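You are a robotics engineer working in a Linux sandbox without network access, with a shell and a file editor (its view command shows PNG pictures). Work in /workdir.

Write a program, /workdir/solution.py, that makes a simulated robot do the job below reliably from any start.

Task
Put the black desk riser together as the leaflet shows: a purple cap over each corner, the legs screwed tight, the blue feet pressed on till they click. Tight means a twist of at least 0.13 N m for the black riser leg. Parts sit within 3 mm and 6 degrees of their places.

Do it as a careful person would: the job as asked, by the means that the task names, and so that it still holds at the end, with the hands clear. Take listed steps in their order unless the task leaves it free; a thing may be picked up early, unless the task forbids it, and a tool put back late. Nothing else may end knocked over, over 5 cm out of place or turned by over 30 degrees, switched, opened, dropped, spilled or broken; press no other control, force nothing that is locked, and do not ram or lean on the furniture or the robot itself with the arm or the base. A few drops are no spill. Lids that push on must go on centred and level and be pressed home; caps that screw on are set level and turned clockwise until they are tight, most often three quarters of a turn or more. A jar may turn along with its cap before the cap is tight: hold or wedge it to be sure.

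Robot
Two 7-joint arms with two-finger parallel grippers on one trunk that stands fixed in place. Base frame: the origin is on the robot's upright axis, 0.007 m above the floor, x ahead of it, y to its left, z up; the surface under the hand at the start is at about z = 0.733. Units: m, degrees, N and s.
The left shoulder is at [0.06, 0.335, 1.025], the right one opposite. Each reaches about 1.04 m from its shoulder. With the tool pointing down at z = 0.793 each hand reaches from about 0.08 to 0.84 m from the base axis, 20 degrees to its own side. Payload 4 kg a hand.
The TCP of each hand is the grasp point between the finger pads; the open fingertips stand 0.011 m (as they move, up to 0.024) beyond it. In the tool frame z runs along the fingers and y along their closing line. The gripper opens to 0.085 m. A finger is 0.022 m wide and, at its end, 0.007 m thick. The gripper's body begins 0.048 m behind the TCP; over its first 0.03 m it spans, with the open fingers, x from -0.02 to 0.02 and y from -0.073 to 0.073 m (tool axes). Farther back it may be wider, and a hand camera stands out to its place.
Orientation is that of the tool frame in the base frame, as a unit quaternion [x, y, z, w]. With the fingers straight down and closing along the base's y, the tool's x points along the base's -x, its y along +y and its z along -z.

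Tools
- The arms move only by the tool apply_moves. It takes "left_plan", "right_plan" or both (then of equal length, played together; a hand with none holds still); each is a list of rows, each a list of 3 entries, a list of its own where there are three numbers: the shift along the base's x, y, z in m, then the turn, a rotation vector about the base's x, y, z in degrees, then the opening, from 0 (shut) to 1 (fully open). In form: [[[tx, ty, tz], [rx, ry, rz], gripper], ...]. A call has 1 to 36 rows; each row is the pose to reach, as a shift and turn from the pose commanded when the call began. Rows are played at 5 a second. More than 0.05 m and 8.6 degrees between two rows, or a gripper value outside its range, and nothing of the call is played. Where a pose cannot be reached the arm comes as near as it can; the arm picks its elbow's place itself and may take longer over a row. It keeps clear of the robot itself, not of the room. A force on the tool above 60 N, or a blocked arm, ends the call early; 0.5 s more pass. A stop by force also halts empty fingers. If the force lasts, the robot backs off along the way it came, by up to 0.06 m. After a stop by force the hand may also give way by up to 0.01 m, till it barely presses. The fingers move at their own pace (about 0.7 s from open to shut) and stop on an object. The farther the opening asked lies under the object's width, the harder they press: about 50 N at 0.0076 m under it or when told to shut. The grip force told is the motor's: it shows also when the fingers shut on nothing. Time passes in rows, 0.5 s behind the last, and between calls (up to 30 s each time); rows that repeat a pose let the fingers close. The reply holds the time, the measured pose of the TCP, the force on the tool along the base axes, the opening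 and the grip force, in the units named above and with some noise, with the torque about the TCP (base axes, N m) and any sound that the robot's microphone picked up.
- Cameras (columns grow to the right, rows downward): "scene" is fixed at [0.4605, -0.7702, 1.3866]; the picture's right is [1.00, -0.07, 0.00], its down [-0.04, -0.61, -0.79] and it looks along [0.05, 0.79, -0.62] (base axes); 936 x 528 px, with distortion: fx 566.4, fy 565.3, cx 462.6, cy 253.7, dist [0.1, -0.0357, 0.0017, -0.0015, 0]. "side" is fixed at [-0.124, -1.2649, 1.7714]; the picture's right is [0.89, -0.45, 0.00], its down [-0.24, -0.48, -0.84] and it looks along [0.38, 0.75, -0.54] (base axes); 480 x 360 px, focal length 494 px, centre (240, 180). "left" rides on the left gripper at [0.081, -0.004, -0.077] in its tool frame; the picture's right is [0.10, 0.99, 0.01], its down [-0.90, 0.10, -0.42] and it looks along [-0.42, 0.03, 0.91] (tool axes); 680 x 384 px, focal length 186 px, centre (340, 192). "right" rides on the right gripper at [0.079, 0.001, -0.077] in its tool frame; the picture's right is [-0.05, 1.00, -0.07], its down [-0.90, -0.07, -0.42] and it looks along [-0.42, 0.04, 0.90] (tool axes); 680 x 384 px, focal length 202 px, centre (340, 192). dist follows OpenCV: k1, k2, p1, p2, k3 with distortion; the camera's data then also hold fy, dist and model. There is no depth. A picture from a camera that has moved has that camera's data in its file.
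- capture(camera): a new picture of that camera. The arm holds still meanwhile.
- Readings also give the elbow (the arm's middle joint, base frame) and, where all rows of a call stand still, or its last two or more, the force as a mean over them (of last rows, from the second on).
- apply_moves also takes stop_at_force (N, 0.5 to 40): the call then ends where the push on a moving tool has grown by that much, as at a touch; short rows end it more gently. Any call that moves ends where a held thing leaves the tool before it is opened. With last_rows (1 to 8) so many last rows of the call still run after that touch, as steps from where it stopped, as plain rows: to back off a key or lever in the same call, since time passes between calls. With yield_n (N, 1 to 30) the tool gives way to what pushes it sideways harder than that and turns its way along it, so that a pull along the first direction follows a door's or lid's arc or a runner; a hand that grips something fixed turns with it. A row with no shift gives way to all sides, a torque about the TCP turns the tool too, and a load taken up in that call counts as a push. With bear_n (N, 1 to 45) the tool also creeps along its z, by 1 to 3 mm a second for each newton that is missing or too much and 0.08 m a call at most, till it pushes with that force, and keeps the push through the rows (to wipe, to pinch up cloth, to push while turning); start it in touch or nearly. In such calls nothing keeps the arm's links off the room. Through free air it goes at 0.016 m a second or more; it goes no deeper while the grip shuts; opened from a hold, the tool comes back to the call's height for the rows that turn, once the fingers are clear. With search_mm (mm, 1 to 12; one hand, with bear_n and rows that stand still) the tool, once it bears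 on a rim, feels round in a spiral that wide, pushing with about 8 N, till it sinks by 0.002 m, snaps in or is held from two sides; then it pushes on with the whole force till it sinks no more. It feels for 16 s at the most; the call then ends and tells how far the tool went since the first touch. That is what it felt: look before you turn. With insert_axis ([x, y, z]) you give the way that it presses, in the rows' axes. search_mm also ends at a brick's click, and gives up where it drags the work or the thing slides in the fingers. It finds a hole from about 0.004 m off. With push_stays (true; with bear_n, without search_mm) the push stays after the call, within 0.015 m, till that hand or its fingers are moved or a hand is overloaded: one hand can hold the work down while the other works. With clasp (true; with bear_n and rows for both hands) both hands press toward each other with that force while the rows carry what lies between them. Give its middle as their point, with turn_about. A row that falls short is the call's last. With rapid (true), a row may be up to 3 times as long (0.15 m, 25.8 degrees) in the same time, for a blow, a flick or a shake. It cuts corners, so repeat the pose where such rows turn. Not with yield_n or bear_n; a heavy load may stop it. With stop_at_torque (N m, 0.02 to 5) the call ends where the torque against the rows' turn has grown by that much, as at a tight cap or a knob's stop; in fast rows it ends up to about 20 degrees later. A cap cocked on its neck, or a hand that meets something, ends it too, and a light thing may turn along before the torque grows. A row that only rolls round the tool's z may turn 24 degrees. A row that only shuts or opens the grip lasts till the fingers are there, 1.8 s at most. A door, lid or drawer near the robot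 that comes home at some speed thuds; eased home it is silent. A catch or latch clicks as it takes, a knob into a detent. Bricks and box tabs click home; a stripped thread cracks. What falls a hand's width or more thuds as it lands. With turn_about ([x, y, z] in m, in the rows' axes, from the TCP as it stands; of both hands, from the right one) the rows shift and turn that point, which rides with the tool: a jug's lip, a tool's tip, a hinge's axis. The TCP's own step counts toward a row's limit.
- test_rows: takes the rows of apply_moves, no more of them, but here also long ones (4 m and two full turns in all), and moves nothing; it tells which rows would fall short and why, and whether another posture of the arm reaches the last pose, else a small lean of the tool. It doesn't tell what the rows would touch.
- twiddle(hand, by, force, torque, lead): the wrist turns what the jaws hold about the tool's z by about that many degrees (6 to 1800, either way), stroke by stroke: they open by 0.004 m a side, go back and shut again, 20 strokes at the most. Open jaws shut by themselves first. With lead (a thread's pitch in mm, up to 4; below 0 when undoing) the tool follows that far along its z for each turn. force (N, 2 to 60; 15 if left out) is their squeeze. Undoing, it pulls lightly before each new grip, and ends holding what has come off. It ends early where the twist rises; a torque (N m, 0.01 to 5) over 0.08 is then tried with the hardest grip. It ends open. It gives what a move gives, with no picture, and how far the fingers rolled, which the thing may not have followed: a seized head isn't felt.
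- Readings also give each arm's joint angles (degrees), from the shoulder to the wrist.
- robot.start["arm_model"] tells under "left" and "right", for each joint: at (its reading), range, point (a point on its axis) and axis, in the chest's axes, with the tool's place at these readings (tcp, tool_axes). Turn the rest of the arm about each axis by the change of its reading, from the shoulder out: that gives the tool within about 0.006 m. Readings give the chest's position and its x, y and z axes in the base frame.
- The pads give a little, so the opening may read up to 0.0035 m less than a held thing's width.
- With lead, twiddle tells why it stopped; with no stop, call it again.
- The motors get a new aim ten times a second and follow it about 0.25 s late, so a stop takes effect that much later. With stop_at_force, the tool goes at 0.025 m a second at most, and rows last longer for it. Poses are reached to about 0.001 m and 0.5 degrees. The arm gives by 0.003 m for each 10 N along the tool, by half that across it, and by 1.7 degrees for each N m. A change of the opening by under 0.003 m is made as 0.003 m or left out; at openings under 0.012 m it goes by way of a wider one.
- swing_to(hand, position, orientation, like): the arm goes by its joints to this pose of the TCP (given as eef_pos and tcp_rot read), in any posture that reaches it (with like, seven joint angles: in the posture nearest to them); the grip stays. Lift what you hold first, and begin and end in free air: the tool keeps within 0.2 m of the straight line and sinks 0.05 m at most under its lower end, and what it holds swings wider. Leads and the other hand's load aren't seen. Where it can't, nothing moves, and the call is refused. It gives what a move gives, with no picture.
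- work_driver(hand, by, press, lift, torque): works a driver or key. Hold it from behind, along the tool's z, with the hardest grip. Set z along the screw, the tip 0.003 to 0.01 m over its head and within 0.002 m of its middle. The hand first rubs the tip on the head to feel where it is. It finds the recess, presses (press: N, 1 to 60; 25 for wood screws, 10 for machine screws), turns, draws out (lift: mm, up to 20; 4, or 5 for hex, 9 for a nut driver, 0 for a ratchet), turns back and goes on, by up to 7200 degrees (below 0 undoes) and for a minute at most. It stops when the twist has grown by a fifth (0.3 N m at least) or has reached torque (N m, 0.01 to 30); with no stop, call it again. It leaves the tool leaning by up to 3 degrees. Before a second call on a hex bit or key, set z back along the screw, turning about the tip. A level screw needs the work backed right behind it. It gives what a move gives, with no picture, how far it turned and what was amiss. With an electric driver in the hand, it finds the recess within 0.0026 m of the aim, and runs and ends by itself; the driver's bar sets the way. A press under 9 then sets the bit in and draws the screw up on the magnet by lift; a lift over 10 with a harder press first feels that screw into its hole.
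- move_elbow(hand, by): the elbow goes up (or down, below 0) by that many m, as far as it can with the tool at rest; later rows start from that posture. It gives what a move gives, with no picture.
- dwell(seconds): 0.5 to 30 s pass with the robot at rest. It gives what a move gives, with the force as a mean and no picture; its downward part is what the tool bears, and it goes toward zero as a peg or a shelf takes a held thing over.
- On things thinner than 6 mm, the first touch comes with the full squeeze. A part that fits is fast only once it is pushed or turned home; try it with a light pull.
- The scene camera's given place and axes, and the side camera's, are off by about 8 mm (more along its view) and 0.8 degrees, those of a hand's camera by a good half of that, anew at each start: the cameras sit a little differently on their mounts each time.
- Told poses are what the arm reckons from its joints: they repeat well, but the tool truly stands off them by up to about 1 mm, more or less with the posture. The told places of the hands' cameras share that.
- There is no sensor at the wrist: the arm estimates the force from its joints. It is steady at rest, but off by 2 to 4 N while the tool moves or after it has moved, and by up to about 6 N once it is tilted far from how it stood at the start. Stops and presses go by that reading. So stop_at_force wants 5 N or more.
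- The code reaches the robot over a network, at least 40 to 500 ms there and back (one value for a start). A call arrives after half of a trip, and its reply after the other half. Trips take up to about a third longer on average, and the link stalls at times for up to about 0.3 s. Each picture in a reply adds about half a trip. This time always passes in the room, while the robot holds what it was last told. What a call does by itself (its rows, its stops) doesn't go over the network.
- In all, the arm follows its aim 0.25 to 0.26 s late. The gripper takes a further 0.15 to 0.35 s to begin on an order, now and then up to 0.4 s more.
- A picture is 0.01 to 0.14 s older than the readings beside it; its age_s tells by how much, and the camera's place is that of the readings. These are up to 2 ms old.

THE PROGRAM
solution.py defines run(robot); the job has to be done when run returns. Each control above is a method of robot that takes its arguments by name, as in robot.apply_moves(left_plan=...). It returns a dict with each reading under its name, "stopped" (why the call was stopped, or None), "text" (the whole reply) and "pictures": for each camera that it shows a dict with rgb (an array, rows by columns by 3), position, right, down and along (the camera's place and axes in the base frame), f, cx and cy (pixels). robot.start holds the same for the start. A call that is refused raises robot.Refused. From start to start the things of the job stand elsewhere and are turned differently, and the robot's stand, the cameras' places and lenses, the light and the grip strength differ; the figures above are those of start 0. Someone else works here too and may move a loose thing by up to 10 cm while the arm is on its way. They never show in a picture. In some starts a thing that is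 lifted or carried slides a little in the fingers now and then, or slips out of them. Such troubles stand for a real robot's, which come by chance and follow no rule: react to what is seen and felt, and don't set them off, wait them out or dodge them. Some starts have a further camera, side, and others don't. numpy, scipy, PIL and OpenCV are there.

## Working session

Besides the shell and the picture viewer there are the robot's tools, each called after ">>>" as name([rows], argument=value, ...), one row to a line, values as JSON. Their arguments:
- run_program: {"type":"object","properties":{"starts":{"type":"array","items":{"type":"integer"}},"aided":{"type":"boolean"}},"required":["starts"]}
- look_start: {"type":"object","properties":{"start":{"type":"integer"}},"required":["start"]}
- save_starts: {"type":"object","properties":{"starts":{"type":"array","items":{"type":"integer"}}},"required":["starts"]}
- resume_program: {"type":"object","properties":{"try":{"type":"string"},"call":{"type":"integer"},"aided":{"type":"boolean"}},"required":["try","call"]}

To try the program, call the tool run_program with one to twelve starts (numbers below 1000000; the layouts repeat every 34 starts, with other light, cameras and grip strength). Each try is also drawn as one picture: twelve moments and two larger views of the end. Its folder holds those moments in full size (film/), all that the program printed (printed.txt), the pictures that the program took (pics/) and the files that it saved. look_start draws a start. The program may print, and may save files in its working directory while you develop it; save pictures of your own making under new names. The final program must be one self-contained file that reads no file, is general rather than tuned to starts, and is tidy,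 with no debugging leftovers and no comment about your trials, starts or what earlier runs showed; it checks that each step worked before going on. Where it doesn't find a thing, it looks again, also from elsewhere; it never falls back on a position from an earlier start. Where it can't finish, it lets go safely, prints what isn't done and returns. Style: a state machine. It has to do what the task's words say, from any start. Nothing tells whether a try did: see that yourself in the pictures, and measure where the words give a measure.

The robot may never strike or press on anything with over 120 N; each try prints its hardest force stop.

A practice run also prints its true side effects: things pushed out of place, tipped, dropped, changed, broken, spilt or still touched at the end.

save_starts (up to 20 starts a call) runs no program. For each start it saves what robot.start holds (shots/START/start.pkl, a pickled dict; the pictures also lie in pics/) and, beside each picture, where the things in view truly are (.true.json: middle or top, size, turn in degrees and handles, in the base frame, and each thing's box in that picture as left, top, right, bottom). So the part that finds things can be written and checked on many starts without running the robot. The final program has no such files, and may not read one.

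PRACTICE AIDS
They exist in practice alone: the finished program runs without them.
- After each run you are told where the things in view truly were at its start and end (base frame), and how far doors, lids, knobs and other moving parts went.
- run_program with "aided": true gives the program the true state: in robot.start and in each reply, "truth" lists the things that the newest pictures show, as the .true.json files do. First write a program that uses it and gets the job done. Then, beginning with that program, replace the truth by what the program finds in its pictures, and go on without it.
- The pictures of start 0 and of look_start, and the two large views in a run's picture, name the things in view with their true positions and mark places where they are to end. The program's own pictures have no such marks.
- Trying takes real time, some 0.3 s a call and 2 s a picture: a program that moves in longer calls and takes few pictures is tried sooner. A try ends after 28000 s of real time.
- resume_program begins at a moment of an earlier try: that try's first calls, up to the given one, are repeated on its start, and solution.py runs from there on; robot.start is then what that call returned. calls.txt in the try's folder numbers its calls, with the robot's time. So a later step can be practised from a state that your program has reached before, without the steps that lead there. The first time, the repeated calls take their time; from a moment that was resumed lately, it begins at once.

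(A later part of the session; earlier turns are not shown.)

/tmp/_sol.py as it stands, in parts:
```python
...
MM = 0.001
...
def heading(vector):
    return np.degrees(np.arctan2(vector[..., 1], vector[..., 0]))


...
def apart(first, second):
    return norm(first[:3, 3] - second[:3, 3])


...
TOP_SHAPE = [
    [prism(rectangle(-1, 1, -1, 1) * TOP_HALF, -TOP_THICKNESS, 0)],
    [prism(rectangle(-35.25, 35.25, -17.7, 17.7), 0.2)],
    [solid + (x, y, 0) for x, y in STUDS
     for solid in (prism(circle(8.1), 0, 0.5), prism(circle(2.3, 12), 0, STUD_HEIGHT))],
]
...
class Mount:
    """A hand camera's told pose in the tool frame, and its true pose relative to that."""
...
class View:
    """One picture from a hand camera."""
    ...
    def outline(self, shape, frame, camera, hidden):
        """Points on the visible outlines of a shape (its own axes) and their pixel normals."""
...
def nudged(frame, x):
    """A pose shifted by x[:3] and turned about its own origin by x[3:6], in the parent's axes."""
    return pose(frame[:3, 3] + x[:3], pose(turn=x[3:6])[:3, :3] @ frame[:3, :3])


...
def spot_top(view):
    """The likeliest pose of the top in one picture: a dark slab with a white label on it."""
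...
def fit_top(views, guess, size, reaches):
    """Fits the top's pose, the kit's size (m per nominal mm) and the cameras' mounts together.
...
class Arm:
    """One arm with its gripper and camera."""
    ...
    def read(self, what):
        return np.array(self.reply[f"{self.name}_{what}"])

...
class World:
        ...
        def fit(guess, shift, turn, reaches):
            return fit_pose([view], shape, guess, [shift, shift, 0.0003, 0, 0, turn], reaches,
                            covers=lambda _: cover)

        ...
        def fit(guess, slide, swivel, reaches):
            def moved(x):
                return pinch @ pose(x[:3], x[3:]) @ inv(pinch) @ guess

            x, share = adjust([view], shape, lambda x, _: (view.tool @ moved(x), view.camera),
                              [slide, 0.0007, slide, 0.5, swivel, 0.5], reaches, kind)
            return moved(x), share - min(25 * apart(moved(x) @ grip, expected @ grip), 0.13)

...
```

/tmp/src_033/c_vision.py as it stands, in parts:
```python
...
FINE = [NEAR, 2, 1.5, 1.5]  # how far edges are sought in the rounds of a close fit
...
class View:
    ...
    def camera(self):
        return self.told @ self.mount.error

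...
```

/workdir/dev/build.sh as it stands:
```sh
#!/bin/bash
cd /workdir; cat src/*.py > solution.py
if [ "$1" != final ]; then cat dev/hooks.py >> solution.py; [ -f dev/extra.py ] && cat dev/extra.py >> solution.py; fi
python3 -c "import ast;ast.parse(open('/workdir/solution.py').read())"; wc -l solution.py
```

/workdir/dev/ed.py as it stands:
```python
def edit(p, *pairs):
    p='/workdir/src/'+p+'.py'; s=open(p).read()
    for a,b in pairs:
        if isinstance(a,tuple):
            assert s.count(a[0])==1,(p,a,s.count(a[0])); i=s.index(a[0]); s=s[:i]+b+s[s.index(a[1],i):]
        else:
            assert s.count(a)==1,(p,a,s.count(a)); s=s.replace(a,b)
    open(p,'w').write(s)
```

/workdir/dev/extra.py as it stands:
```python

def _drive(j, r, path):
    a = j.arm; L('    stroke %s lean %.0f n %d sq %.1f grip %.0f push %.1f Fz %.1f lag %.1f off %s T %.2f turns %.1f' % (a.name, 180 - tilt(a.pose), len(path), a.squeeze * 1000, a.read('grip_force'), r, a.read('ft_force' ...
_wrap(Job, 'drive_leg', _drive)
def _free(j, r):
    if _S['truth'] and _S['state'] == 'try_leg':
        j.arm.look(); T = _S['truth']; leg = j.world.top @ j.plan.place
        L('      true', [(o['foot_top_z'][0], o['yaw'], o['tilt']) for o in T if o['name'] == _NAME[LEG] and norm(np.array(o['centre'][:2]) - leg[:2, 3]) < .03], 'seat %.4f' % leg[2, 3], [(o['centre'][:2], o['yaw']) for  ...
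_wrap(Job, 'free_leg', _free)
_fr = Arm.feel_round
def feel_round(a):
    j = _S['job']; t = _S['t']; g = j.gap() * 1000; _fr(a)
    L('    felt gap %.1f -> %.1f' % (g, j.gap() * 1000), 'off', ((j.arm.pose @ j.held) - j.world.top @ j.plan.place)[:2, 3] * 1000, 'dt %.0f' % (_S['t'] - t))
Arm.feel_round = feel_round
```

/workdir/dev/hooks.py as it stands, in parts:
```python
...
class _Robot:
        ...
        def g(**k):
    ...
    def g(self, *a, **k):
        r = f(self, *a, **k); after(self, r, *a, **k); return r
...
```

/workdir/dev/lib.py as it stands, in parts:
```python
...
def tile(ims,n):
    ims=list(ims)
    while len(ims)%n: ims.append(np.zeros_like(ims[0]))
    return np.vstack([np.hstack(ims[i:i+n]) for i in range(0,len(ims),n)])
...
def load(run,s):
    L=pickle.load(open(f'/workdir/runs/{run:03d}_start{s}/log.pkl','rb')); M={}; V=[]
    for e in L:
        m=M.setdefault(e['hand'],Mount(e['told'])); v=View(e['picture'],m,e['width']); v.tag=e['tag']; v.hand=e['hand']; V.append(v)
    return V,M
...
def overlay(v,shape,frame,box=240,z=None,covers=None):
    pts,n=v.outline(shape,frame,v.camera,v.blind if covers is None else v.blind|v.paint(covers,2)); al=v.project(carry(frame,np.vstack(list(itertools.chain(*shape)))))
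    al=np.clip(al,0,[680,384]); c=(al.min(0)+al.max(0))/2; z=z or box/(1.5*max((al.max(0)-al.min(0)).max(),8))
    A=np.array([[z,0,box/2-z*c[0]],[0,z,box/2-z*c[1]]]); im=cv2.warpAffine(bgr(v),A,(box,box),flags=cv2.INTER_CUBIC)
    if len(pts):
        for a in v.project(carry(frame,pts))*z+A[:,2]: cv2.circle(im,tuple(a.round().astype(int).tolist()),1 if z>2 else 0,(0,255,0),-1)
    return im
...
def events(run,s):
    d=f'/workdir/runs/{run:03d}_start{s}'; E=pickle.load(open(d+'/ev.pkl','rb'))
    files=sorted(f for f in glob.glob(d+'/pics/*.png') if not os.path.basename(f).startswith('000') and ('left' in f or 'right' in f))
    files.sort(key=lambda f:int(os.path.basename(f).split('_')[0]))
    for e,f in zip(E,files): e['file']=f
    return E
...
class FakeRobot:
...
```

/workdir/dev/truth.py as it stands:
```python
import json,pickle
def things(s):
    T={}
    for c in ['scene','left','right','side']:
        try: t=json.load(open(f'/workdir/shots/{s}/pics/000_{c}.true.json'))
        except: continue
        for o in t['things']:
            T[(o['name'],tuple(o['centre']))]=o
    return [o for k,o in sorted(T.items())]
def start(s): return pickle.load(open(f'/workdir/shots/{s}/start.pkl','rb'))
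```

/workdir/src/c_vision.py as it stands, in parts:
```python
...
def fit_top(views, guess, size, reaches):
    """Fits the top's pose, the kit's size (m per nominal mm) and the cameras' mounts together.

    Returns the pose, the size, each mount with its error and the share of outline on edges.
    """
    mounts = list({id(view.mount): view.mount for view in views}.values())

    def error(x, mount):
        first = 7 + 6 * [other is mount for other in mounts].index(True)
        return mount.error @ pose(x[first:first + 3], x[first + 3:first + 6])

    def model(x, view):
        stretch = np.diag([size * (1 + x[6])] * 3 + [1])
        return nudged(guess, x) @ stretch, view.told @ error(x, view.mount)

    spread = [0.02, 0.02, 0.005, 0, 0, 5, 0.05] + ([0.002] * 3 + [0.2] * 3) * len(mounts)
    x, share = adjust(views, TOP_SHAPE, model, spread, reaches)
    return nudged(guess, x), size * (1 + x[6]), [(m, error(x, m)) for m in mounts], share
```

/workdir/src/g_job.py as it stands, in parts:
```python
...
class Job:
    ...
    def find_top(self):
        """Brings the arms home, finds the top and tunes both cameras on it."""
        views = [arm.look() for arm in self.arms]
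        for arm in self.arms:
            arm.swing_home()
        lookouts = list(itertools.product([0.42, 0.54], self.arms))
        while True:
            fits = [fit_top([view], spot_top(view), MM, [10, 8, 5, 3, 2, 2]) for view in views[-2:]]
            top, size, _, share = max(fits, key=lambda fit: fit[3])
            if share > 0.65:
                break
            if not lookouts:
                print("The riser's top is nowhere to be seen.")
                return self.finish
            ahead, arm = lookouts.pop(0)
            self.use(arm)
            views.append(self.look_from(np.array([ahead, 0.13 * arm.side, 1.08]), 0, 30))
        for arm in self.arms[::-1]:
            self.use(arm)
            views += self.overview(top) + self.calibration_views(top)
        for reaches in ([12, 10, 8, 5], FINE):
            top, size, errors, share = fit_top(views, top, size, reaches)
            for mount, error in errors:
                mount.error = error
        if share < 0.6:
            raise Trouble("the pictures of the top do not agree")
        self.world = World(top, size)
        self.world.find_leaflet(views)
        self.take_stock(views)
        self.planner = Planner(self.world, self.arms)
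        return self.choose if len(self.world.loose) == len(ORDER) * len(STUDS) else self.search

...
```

```bash
cd /workdir && cat > /tmp/c5102.py <<'E'
exec(open('/workdir/dev/lib.py').read())
fs=sorted(glob.glob('runs/034_start5102/pics/*_left.png')+glob.glob('runs/034_start5102/pics/*_right.png'))[2:41]
for f in fs[:23]+fs[-3:]:
    p=json.load(open(f[:-4]+'.json')); p['rgb']=cv2.imread(f)[...,::-1]
    v=View(p,Mount(np.eye(4)),0.085)
    top,size,_,sh=fit_top([v],spot_top(v),MM,[10,8,5,3,2,2])
    print(os.path.basename(f),top[:3,3].round(3),round(heading(top[:3,0]),1),round(size*1000,3),round(sh,2))
E
python3 /tmp/c5102.py
```

```text
001_left.png [ 0.1   -0.85   0.745] -180.0 1.0 0.0
002_right.png [ 0.1   -0.85   0.745] -180.0 1.0 0.0
010_right.png [ 0.1   -0.85   0.745] -180.0 1.0 0.0
013_right.png [ 0.1   -0.85   0.745] -180.0 1.0 0.0
015_right.png [ 0.1   -0.85   0.745] -180.0 1.0 0.0
017_right.png [ 0.1   -0.85   0.745] -180.0 1.0 0.0
022_right.png [ 0.1   -0.85   0.745] -180.0 1.0 0.0
025_right.png [ 0.1   -0.85   0.745] -180.0 1.0 0.0
028_right.png [ 0.1   -0.85   0.745] -180.0 1.0 0.0
033_right.png [ 0.1   -0.85   0.745] -180.0 1.0 0.0
036_right.png [ 0.1   -0.85   0.745] -180.0 1.0 0.0
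043_left.png [ 0.1   -0.85   0.745] -180.0 1.0 0.0
046_left.png [ 0.1   -0.85   0.745] -180.0 1.0 0.0
048_left.png [ 0.1   -0.85   0.745] -180.0 1.0 0.0
050_left.png [ 0.1   -0.85   0.745] -180.0 1.0 0.0
056_left.png [ 0.1   -0.85   0.745] -180.0 1.0 0.0
059_left.png [ 0.1   -0.85   0.745] -180.0 1.0 0.0
062_left.png [ 0.1   -0.85   0.745] -180.0 1.0 0.0
068_left.png [ 0.1   -0.85   0.745] -180.0 1.0 0.0
071_left.png [ 0.1   -0.85   0.745] -180.0 1.0 0.0
074_left.png [ 0.1   -0.85   0.745] -180.0 1.0 0.0
075_right.png [ 0.1   -0.85   0.745] -180.0 1.0 0.0
080_right.png [ 0.1   -0.85   0.745] -180.0 1.0 0.0
129_left.png [ 0.1   -0.85   0.745] -180.0 1.0 0.0
133_left.png [ 0.1   -0.85   0.745] -180.0 1.0 0.0
138_left.png [ 0.1   -0.85   0.745] -180.0 1.0 0.0
```

>>> save_starts(starts=[5102])

```text
shots/5102: start.pkl, pics/000_scene.true.json, pics/000_right.true.json, pics/000_left.true.json, pics/000_side.true.json
```

```bash
cd /workdir && cat > /tmp/c5102.py <<'E'
exec(open('/workdir/dev/lib.py').read())
r=FakeRobot(5102); A={h:Arm(r,h) for h in('left','right')}
fs=sorted(glob.glob('runs/034_start5102/pics/*_left.png')+glob.glob('runs/034_start5102/pics/*_right.png'))[2:44]
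for f in fs[:23]+fs[-4:]:
    p=json.load(open(f[:-4]+'.json')); p['rgb']=cv2.imread(f)[...,::-1]
    v=View(p,A['left' if 'left' in f else 'right'].mount,0.085)
    top,size,_,sh=fit_top([v],spot_top(v),MM,[10,8,5,3,2,2])
    print(os.path.basename(f),top[:3,3].round(3),round(heading(top[:3,0]),1),round(size*1000,3),round(sh,2))
print([ (o['centre'],o['yaw'],o.get('size')) for o in things(5102) if 'top' in o['name']])
E
python3 /tmp/c5102.py
```

```text
001_left.png [0.63  0.005 0.747] -93.2 1.063 0.93
002_right.png [0.636 0.009 0.749] -93.2 1.117 0.63
010_right.png [0.617 0.003 0.747] -92.4 1.083 0.59
013_right.png [0.614 0.01  0.747] -94.6 1.092 0.53
015_right.png [0.615 0.    0.747] -93.3 1.063 0.99
017_right.png [ 0.617 -0.003  0.747] -93.2 1.069 0.99
022_right.png [0.619 0.023 0.748] -93.1 1.077 0.62
025_right.png [0.617 0.018 0.748] -93.2 1.069 0.68
028_right.png [ 0.614 -0.002  0.748] -93.2 1.071 0.99
033_right.png [ 0.62  -0.006  0.748] -93.2 1.07 0.97
036_right.png [ 0.625 -0.007  0.748] -93.1 1.079 0.98
043_left.png [ 0.611 -0.005  0.748] -93.2 1.1 0.6
046_left.png [ 0.612 -0.014  0.747] -93.3 1.064 0.98
048_left.png [ 0.612 -0.008  0.747] -93.3 1.057 0.98
050_left.png [0.609 0.002 0.748] -93.0 1.105 0.56
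056_left.png [0.62  0.025 0.748] -93.1 1.067 0.74
059_left.png [0.612 0.004 0.747] -93.3 1.059 0.93
062_left.png [ 0.611 -0.005  0.747] -93.3 1.06 0.97
068_left.png [ 0.62  -0.011  0.747] -93.3 1.059 0.98
071_left.png [ 0.625 -0.013  0.748] -93.1 1.067 0.96
074_left.png [ 0.625 -0.013  0.747] -93.1 1.066 0.97
075_right.png [ 0.195 -0.329  0.744] -90.9 0.942 0.3
080_right.png [0.617 0.002 0.746] -92.4 1.081 0.62
138_left.png [ 0.62  -0.01   0.747] -93.2 1.06 0.99
141_left.png [ 0.625 -0.013  0.748] -93.1 1.069 0.97
146_left.png [0.611 0.003 0.751] -93.1 1.094 0.76
148_left.png [0.478 0.135 0.745] -44.5 1.008 0.43
[([0.619, -0.001, 0.759], -93.0, [0.314, 0.209, 0.024])]
```

```bash
cd /workdir && sed -n 150,221p src/c_vision.py; grep -n "TABLE_GUESS\|^FINE\|FINE =" src/*.py; cat > /tmp/c5102.py <<'E'
exec(open('/workdir/dev/lib.py').read())
r=FakeRobot(5102)
fs=sorted(glob.glob('runs/034_start5102/pics/*_left.png')+glob.glob('runs/034_start5102/pics/*_right.png'))[2:22]
for dz in (0,0.006,0.012,0.02,0.028,-0.006):
    A={h:Arm(r,h) for h in('left','right')}; V=[]
    for f in fs:
        p=json.load(open(f[:-4]+'.json')); p['rgb']=cv2.imread(f)[...,::-1]
        V.append(View(p,A['left' if 'left' in f else 'right'].mount,0.085))
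    top,size,_,sh=fit_top([V[0]],spot_top(V[0]),MM,[10,8,5,3,2,2])
    c=V[0].camera[:3,3]; k=1+dz/(top[2,3]-c[2]); top[:3,3]=c+k*(top[:3,3]-c); size*=k
    print('dz',dz,top[:3,3],size*1000); t=time.time()
    for reaches in([12,10,8,5],FINE):
        top,size,errs,sh=fit_top(V,top,size,reaches)
        for m,e in errs: m.error=e
        print('   ',top[:3,3],round(size*1000,4),round(sh,2),[(e[:3,3]*1000).round(1) for m,e in errs],round(time.time()-t,1))
print(sorted(round([o['centre'][2] for o in things(int(s)) if 'top' in o['name']][0],3) for s in os.listdir('shots') if s.isdigit()))
E
python3 /tmp/c5102.py
```

```text
        self.normals = unit(sides[:, ::-1] * (1, -1))
        if np.sum((self.pixels - self.pixels.mean(0)) * self.normals) < 0:
            self.normals = -self.normals

    def walk(self):
        ends = np.cumsum(self.lengths)
        stations = np.arange(1.0, ends[-1], max(2.0, ends[-1] / 300))
        side = np.searchsorted(ends, stations)
        left = ((ends[side] - stations) / self.lengths[side])[:, None]
        points = self.corners[side] * left + np.roll(self.corners, -1, 0)[side] * (1 - left)
        return points, self.normals[side]

    def distance(self, pixels):
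        """How far some pixels lie outside; negative for those inside."""
        return np.max(pixels @ self.normals.T - np.sum(self.pixels * self.normals, 1), axis=-1)


def adjust(views, shape, model, spread, reaches, kind=None, covers=None):
    """Moves a shape's outlines onto the pictures' edges by robust least squares.

    model(x, view) gives the shape's frame and the camera's pose for the unknowns x, which begin
    at zero and are expected within their spread. covers(view) gives a shape that hides this one.
    Returns x and the share of the visible outline that lies on an edge.
    """
    spread = np.asarray(spread, float)
    nudges = np.diag(spread)[spread > 0]
    hidden = [view.blind | view.paint(covers(view), 2) if covers else view.blind for view in views]
    free, share = np.zeros(len(nudges)), 0.0
    for reach in reaches:
        x, rows = free @ nudges, []
        for view, mask in zip(views, hidden):
            points, normals = view.outline(shape, *model(x, view), mask)
            if len(points) == 0:
                continue
            pixels, *moved = [view.project(carry(frame, points), camera) for frame, camera in
                              (model(x + 1e-3 * nudge, view) for nudge in [0, *nudges])]
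            slopes = [np.sum((other - pixels) * normals, 1) / 1e-3 for other in moved]
            slopes.append(np.full(len(points), 1.0 if kind and reach > NEAR else EDGE_BIAS))
            rows.append(np.column_stack([*view.edges(pixels, normals, reach, kind), *slopes]))
        if sum(map(len, rows)) < 12:
            return x, 0.0
        rows = np.vstack(rows)
        offsets, clarity, slopes = rows[:, 0], rows[:, 1], rows[:, 2:]
        misses = offsets
        for tolerance in reach * np.array([1, 0.6, 0.4, 0.3, 0.3]):
            weighted = slopes.T * clarity / (1 + (misses / tolerance) ** 2) ** 2
            step = np.linalg.solve(weighted @ slopes + np.eye(len(free) + 1),
                                   weighted @ offsets - np.r_[free, 0])
            misses = offsets - slopes @ step
        free = free + step[:-1]
        share = np.mean(np.exp(-misses ** 2) * (clarity > 0.05))
    return free @ nudges, share


def nudged(frame, x):
    """A pose shifted by x[:3] and turned about its own origin by x[3:6], in the parent's axes."""
    return pose(frame[:3, 3] + x[:3], pose(turn=x[3:6])[:3, :3] @ frame[:3, :3])


def fit_pose(views, shape, guess, spread, reaches, kind=None, covers=None):
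    """The pose near a guess that suits the pictures best, and the share of outline on edges."""
    x, share = adjust(views, shape, lambda x, view: (nudged(guess, x), view.camera),
                      spread, reaches, kind, covers)
    return nudged(guess, x), share


def floor_grid(step, height):
    """A level grid of points over all that the arms can reach."""
    x, y = np.meshgrid(np.arange(0.1, 1.1, step), np.arange(-0.85, 0.85, step), indexing="ij")
    return np.stack([x, y, np.full_like(x, height)], -1)


src/b_shapes.py:6:TABLE_GUESS = 0.733
src/c_vision.py:6:FINE = [NEAR, 2, 1.5, 1.5]  # how far edges are sought in the rounds of a close fit
src/c_vision.py:224:    grid = floor_grid(0.006, TABLE_GUESS + TOP_THICKNESS * MM)
dz 0 [0.6304 0.0047 0.7471] 1.0632144364592233
    [0.6194 0.0063 0.7553] 1.0976 0.35 [array([-6.2, -1.7, -3.4]), array([-4.1, -5.4, -3.9])] 0.4
    [0.6175 0.007  0.7571] 1.0913 0.53 [array([-7.3, -0.1, -4.5]), array([-2.3, -4.6, -2.7])] 0.7
dz 0.006 [0.627  0.0077 0.7531] 1.044919178977473
    [0.6193 0.0063 0.7553] 1.0975 0.35 [array([-6.2, -1.7, -3.5]), array([-4.1, -5.4, -3.9])] 0.5
    [0.6175 0.007  0.7572] 1.0912 0.54 [array([-7.4, -0.1, -4.5]), array([-2.3, -4.4, -2.7])] 0.7
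dz 0.012 [0.6236 0.0106 0.7591] 1.0266239214957227
    [0.6193 0.0063 0.7554] 1.0975 0.35 [array([-6.2, -1.7, -3.5]), array([-4.1, -5.3, -3.9])] 0.5
    [0.6175 0.0071 0.7572] 1.091 0.54 [array([-7.4, -0.1, -4.5]), array([-2.4, -4.1, -2.6])] 0.7
dz 0.02 [0.6191 0.0145 0.7671] 1.0022302448533889
    [0.6192 0.0064 0.7558] 1.0973 0.35 [array([-6.2, -1.7, -3.8]), array([-3.9, -5. , -4. ])] 0.5
    [0.6175 0.0071 0.7573] 1.0907 0.54 [array([-7.5, -0.1, -4.6]), array([-2.5, -3.4, -2.6])] 0.8
dz 0.028 [0.6146 0.0184 0.7751] 0.9778365682110551
    [0.6189 0.0068 0.7571] 1.0971 0.35 [array([-6.5, -1.9, -4.7]), array([-3.1, -4.2, -3.7])] 0.5
    [0.6187 0.0068 0.7583] 1.0951 0.55 [array([-7. , -1.8, -6.4]), array([ 2.5, -3.7, -2.9])] 0.8
dz -0.006 [0.6338 0.0018 0.7411] 1.0815096939409736
    [0.6194 0.0063 0.7552] 1.0976 0.35 [array([-6.2, -1.7, -3.4]), array([-4.1, -5.4, -3.8])] 0.4
    [0.6175 0.007  0.7571] 1.0912 0.53 [array([-7.3, -0.1, -4.5]), array([-2.3, -4.6, -2.7])] 0.7
[0.741, 0.741, 0.741, 0.741, 0.741, 0.742, 0.742, 0.742, 0.742, 0.743, 0.743, 0.743, 0.743, 0.743, 0.744, 0.744, 0.745, 0.745, 0.745, 0.747, 0.747, 0.747, 0.748, 0.748, 0.748, 0.748, 0.749, 0.749, 0.749, 0.749, 0.749, 0.749, 0.75, 0.75, 0.75, 0.75, 0.752, 0.752, 0.753, 0.753, 0.753, 0.753, 0.753, 0.753, 0.754, 0.754, 0.754, 0.754, 0.754, 0.754, 0.754, 0.756, 0.756, 0.757, 0.757, 0.757, 0.757, 0.757, 0.758, 0.758, 0.758, 0.758, 0.759, 0.759, 0.759, 0.759, 0.759]
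```

```bash
cd /workdir && sed -n 1,135p src/c_vision.py | grep -n "def edges" -A42; cat > /tmp/c5102.py <<'E'
exec(open('/workdir/dev/lib.py').read())
r=FakeRobot(5102)
allf=sorted(glob.glob('runs/034_start5102/pics/*_left.png')+glob.glob('runs/034_start5102/pics/*_right.png'))
ims=[]
for fs in (allf[2:22],allf[22:42]):
    if not ims: A={h:Arm(r,h) for h in('left','right')}
    V=[]
    for f in fs:
        p=json.load(open(f[:-4]+'.json')); p['rgb']=cv2.imread(f)[...,::-1]
        V.append(View(p,A['left' if 'left' in f else 'right'].mount,0.085))
    top,size,_,sh=max((fit_top([v],spot_top(v),MM,[10,8,5,3,2,2]) for v in V[:2]),key=lambda r:r[3])
    print(top[:3,3],size*1000,sh)
    for reaches in([12,10,8,5],FINE):
        top,size,errs,sh=fit_top(V,top,size,reaches)
        for m,e in errs: m.error=e
        print('   ',top[:3,3],round(size*1000,4),round(sh,2),[(e[:3,3]*1000).round(1) for m,e in errs])
    ims+=[overlay(V[i],TOP_SHAPE,top@np.diag([size]*3+[1]),box=330) for i in (6,8,10,15)]
cv2.imwrite('/tmp/o.png',tile(ims,4))
E
python3 /tmp/c5102.py
```

```text
114:    def edges(self, pixels, normals, reach, kind=None):
115-        """How far along each normal the edge lies, and how clear it is, from 0 to 1.
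116-
117-        With a kind, a far edge is where that kind's colour ends, and a near one is any sharp
118-        edge with that colour on its inner side.
119-        """
120-        steps = np.arange(-reach - 1, reach + 1.01, 0.5)
121-        sideways = (normals[:, ::-1] * (1, -1))[:, None]
122-
123-        def profile(image, inset=0.0):
124-            lines = pixels[:, None] + (steps[:, None] - inset) * normals[:, None]
125-            return sum(sample(image, lines + k * sideways, cv2.INTER_CUBIC) for k in (-1, 0, 1)) / 3
126-
127-        if kind and reach > NEAR:
128-            colour = profile(self.colour[kind])
129-            slope = (colour[:, :-2] - colour[:, 2:]) / 0.25
130-        else:
131-            light = profile(self.light)
132-            level = np.maximum(light.mean((1, 2)), 0.002) ** (1 - 1 / GAMMA)
133-            slope = norm(light[:, :-2] - light[:, 2:], axis=2) / (0.06 * GAMMA * level[:, None])
134-            if kind:
135-                slope *= np.clip(4 * profile(self.colour[kind], 2)[:, 1:-1], 0, 1)
[0.6304 0.0047 0.7471] 1.0632144364592233 0.9267615376208593
    [0.6194 0.0063 0.7553] 1.0976 0.35 [array([-6.2, -1.7, -3.4]), array([-4.1, -5.4, -3.9])]
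    [0.6175 0.007  0.7571] 1.0913 0.53 [array([-7.3, -0.1, -4.5]), array([-2.3, -4.6, -2.7])]
[ 0.618  -0.0073  0.7476] 1.073180464911237 0.9699440773027247
    [ 0.6189 -0.0008  0.7593] 1.0435 0.92 [array([-6.8, -3.8, -7.7]), array([ 2. , -4.6, -3.8])]
    [ 0.6189 -0.0007  0.7594] 1.0434 0.96 [array([-6.7, -3.9, -7.9]), array([ 2.2, -4.5, -3.9])]
```

View /tmp/o.png

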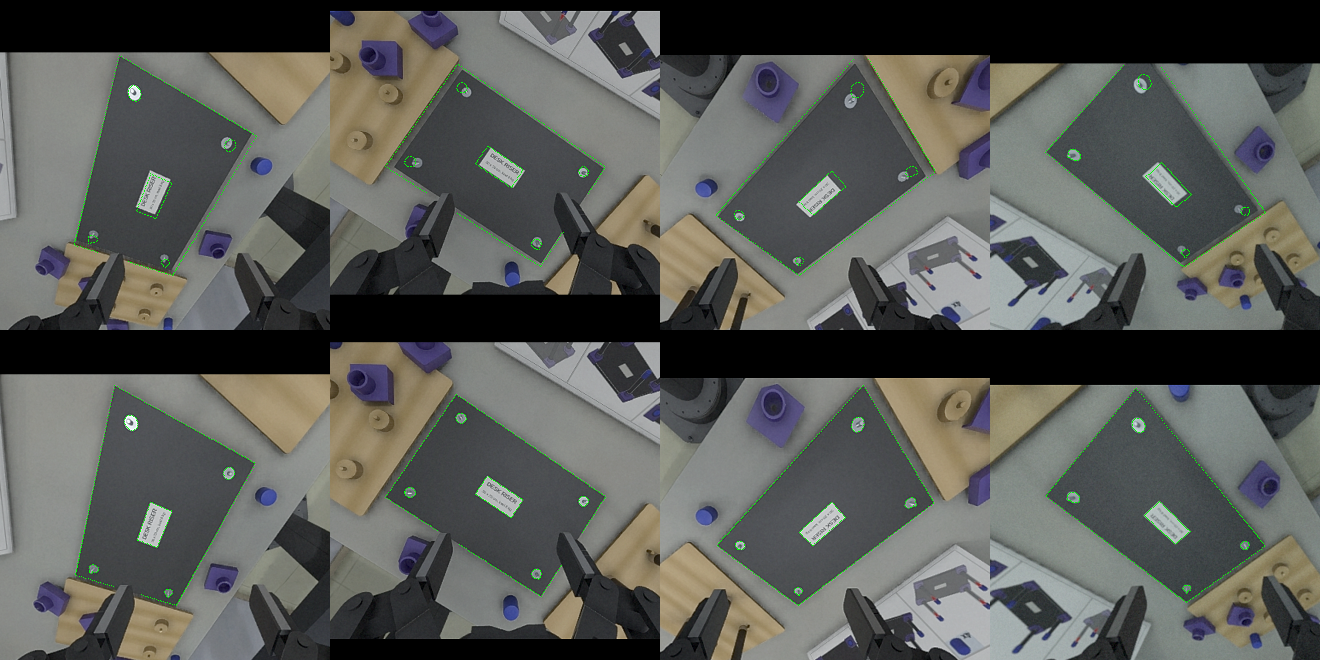

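```bash
cd /workdir && grep -n "def track_top" -A26 src/e_world.py; nproc; cat > dev/calibtest.py <<'E'
import os; os.environ['OMP_NUM_THREADS']=os.environ['OPENBLAS_NUM_THREADS']='1'
exec(open('/workdir/dev/lib.py').read())
cv2.setNumThreads(1)
import multiprocessing
def views(run,s):
    if run==34:
        M={h:Arm(FakeRobot(s),h).mount for h in('left','right')}
        fs=sorted(glob.glob(f'runs/034_start{s}/pics/*_left.png')+glob.glob(f'runs/034_start{s}/pics/*_right.png'))[2:22]
    else:
        E=[e for e in events(run,s) if e['state']=='find_top'][:20]; M={e['hand']:Mount(e['told']) for e in E}; fs=[e['file'] for e in E]
    V=[]
    for f in fs:
        p=json.load(open(f[:-4]+'.json')); p['rgb']=cv2.imread(f)[...,::-1]
        V.append(View(p,M['left' if 'left' in f else 'right'],0.085))
    return V
def one(a):
    V=views(*a)
    if len(V)<20: return None
    t=time.time()
    S=[fit_top([v],spot_top(v),MM,[10,8,5,3,2,2]) for v in V]
    G=sorted(S,key=lambda f:-f[3])[:6]
    F=[fit_top(V,g[0],g[1],[12,10,8,5,3,2]) for g in G]
    top,size,errs,sh=max(F,key=lambda f:f[3])
    for m,e in errs: m.error=e
    top,size,errs,sh=fit_top(V,top,size,FINE)
    old=a[0]!=34 and next(e['world'] for e in events(*a) if e['world'])
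    return sh,'%s first %.2f singles %s joint %s final %.2f d %s t %.0f'%(a,max(S[0][3],S[1][3]),np.round([G[0][3],G[-1][3]],2),np.round([f[3] for f in F],2),sh,old and np.round([apart(top,old['top'])*1000,(size/old['size']-1)*100],2),time.time()-t),min(f[3] for f in F),old and apart(top,old['top'])*1000
R=[(34,5102)]+[(int(d.split('/')[1][:3]),int(d.split('/')[1][9:])) for d in sorted(glob.glob('runs/0[23]*/ev.pkl')) if int(d.split('/')[1][:3]) in (23,24,25,27,33,35)]
with multiprocessing.Pool(4) as P: O=[o for o in P.map(one,R,1) if o]
print(len(O),'final share',np.percentile([o[0] for o in O],[0,10,50,100]).round(2),'max change mm',max(o[3] for o in O)); print(O[0][1])
for o in sorted(O)[:4]+[o for o in O if o[2]<.75][:12]: print(o[1])
E
time python3 dev/calibtest.py
```

```text
66:    def track_top(self, view, cover):
67-        """Follows the top, which may have been pushed or turned, if enough of it is in view."""
68-        shape, old = self.riser_shape(), self.top
69-        hidden = view.blind | view.paint(cover, 2)
70-
71-        def in_view(top):
72-            return len(view.outline(shape, top, view.camera, hidden)[0])
73-
74-        def fit(guess, shift, turn, reaches):
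75-            return fit_pose([view], shape, guess, [shift, shift, 0.0003, 0, 0, turn], reaches,
76-                            covers=lambda _: cover)
77-
78-        def guesses():
79-            pivot = min((self.seat(corner, CAP) for corner in range(len(STUDS))),
80-                        key=lambda seat: apart(seat, view.tool))
81-            for angle in (0, -4, 4, -9, 9, -15, 15):
82-                yield pivot @ spin(angle) @ inv(pivot) @ old
83-            spotted = spot_top(view)
84-            spotted[2, 3] = old[2, 3]
85-            yield spotted @ spin(180 * (spotted[:3, 0] @ old[:3, 0] < 0))
86-
87-        if in_view(old) < 150:
88-            return
89-        top, share = fit(old, 0.004, 2, FINE)
90-        for guess in guesses():
91-            if share > 0.68:
92-                break
2
57 final share [0.81 0.86 0.95 0.97] max change mm 0.8570796805814999
(34, 5102) first 0.93 singles [0.99 0.98] joint [0.95 0.95 0.95 0.95 0.95 0.95] final 0.95 d False t 27
(25, 2056) first 0.98 singles [0.99 0.98] joint [0.81 0.81 0.81 0.81 0.81 0.81] final 0.81 d [ 0.03 -0.  ] t 26
(27, 2056) first 0.98 singles [0.99 0.98] joint [0.82 0.82 0.82 0.82 0.82 0.82] final 0.81 d [ 0.01 -0.  ] t 26
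(33, 4098) first 0.96 singles [0.99 0.99] joint [0.85 0.85 0.85 0.85 0.85 0.85] final 0.84 d [ 0.06 -0.  ] t 26
(27, 2060) first 0.96 singles [0.99 0.99] joint [0.85 0.85 0.85 0.85 0.85 0.85] final 0.85 d [ 0.01 -0.  ] t 27
real	6m26.006s
user	12m31.651s
sys	0m1.781s
```

```bash
cd /workdir && python3 - <<'E'
exec(open('dev/ed.py').read())
edit('c_vision',
('''    return nudged(guess, x), size * (1 + x[6]), [(m, error(x, m)) for m in mounts], share
''','''    return nudged(guess, x), size * (1 + x[6]), [(m, error(x, m)) for m in mounts], share


def sight_top(views):
    """The top as each picture shows it by itself, the best fit first."""
    fits = [fit_top([view], spot_top(view), MM, [10, 8, 5, 3, 2, 2]) for view in views]
    return sorted(fits, key=lambda fit: -fit[3])


def calibrate(views):
    """Tunes the cameras' mounts on the top; returns its pose, the kit's size and the fit's share.

    Several guesses are tried, as the edge of a board beside the top can capture the outline.
    """
    top, size, errors, _ = max((fit_top(views, *guess[:2], [12, 10, 8, 5, 3, 2])
                                for guess in sight_top(views)[:6]), key=lambda fit: fit[3])
    for mount, error in errors:
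        mount.error = error
    top, size, errors, share = fit_top(views, top, size, FINE)
    for mount, error in errors:
        mount.error = error
    return top, size, share
'''))
edit('g_job',
('''            fits = [fit_top([view], spot_top(view), MM, [10, 8, 5, 3, 2, 2]) for view in views[-2:]]
            top, size, _, share = max(fits, key=lambda fit: fit[3])
''','''            top, _, _, share = sight_top(views[-2:])[0]
'''),
('''        for reaches in ([12, 10, 8, 5], FINE):
            top, size, errors, share = fit_top(views, top, size, reaches)
            for mount, error in errors:
                mount.error = error
        if share < 0.6:
''','''        top, size, share = calibrate(views)
        if share < 0.65:
'''))
E
dev/build.sh
python3 - <<'E'
import glob,collections
c=collections.Counter(); used=set()
for d in glob.glob('/workdir/runs/0*_start*'):
    r,s=d.split('/')[-1].split('_start'); s=int(s.split('_')[0]); used.add(s)
    if int(r)>=33: c[s%34]+=1
print('not run since 033:',[l for l in range(34) if not c[l]], 6120%34)
E
```

```text
2061 solution.py
not run since 033: [1, 12, 19, 20, 21, 22, 23, 24, 25, 30, 33] 0
```

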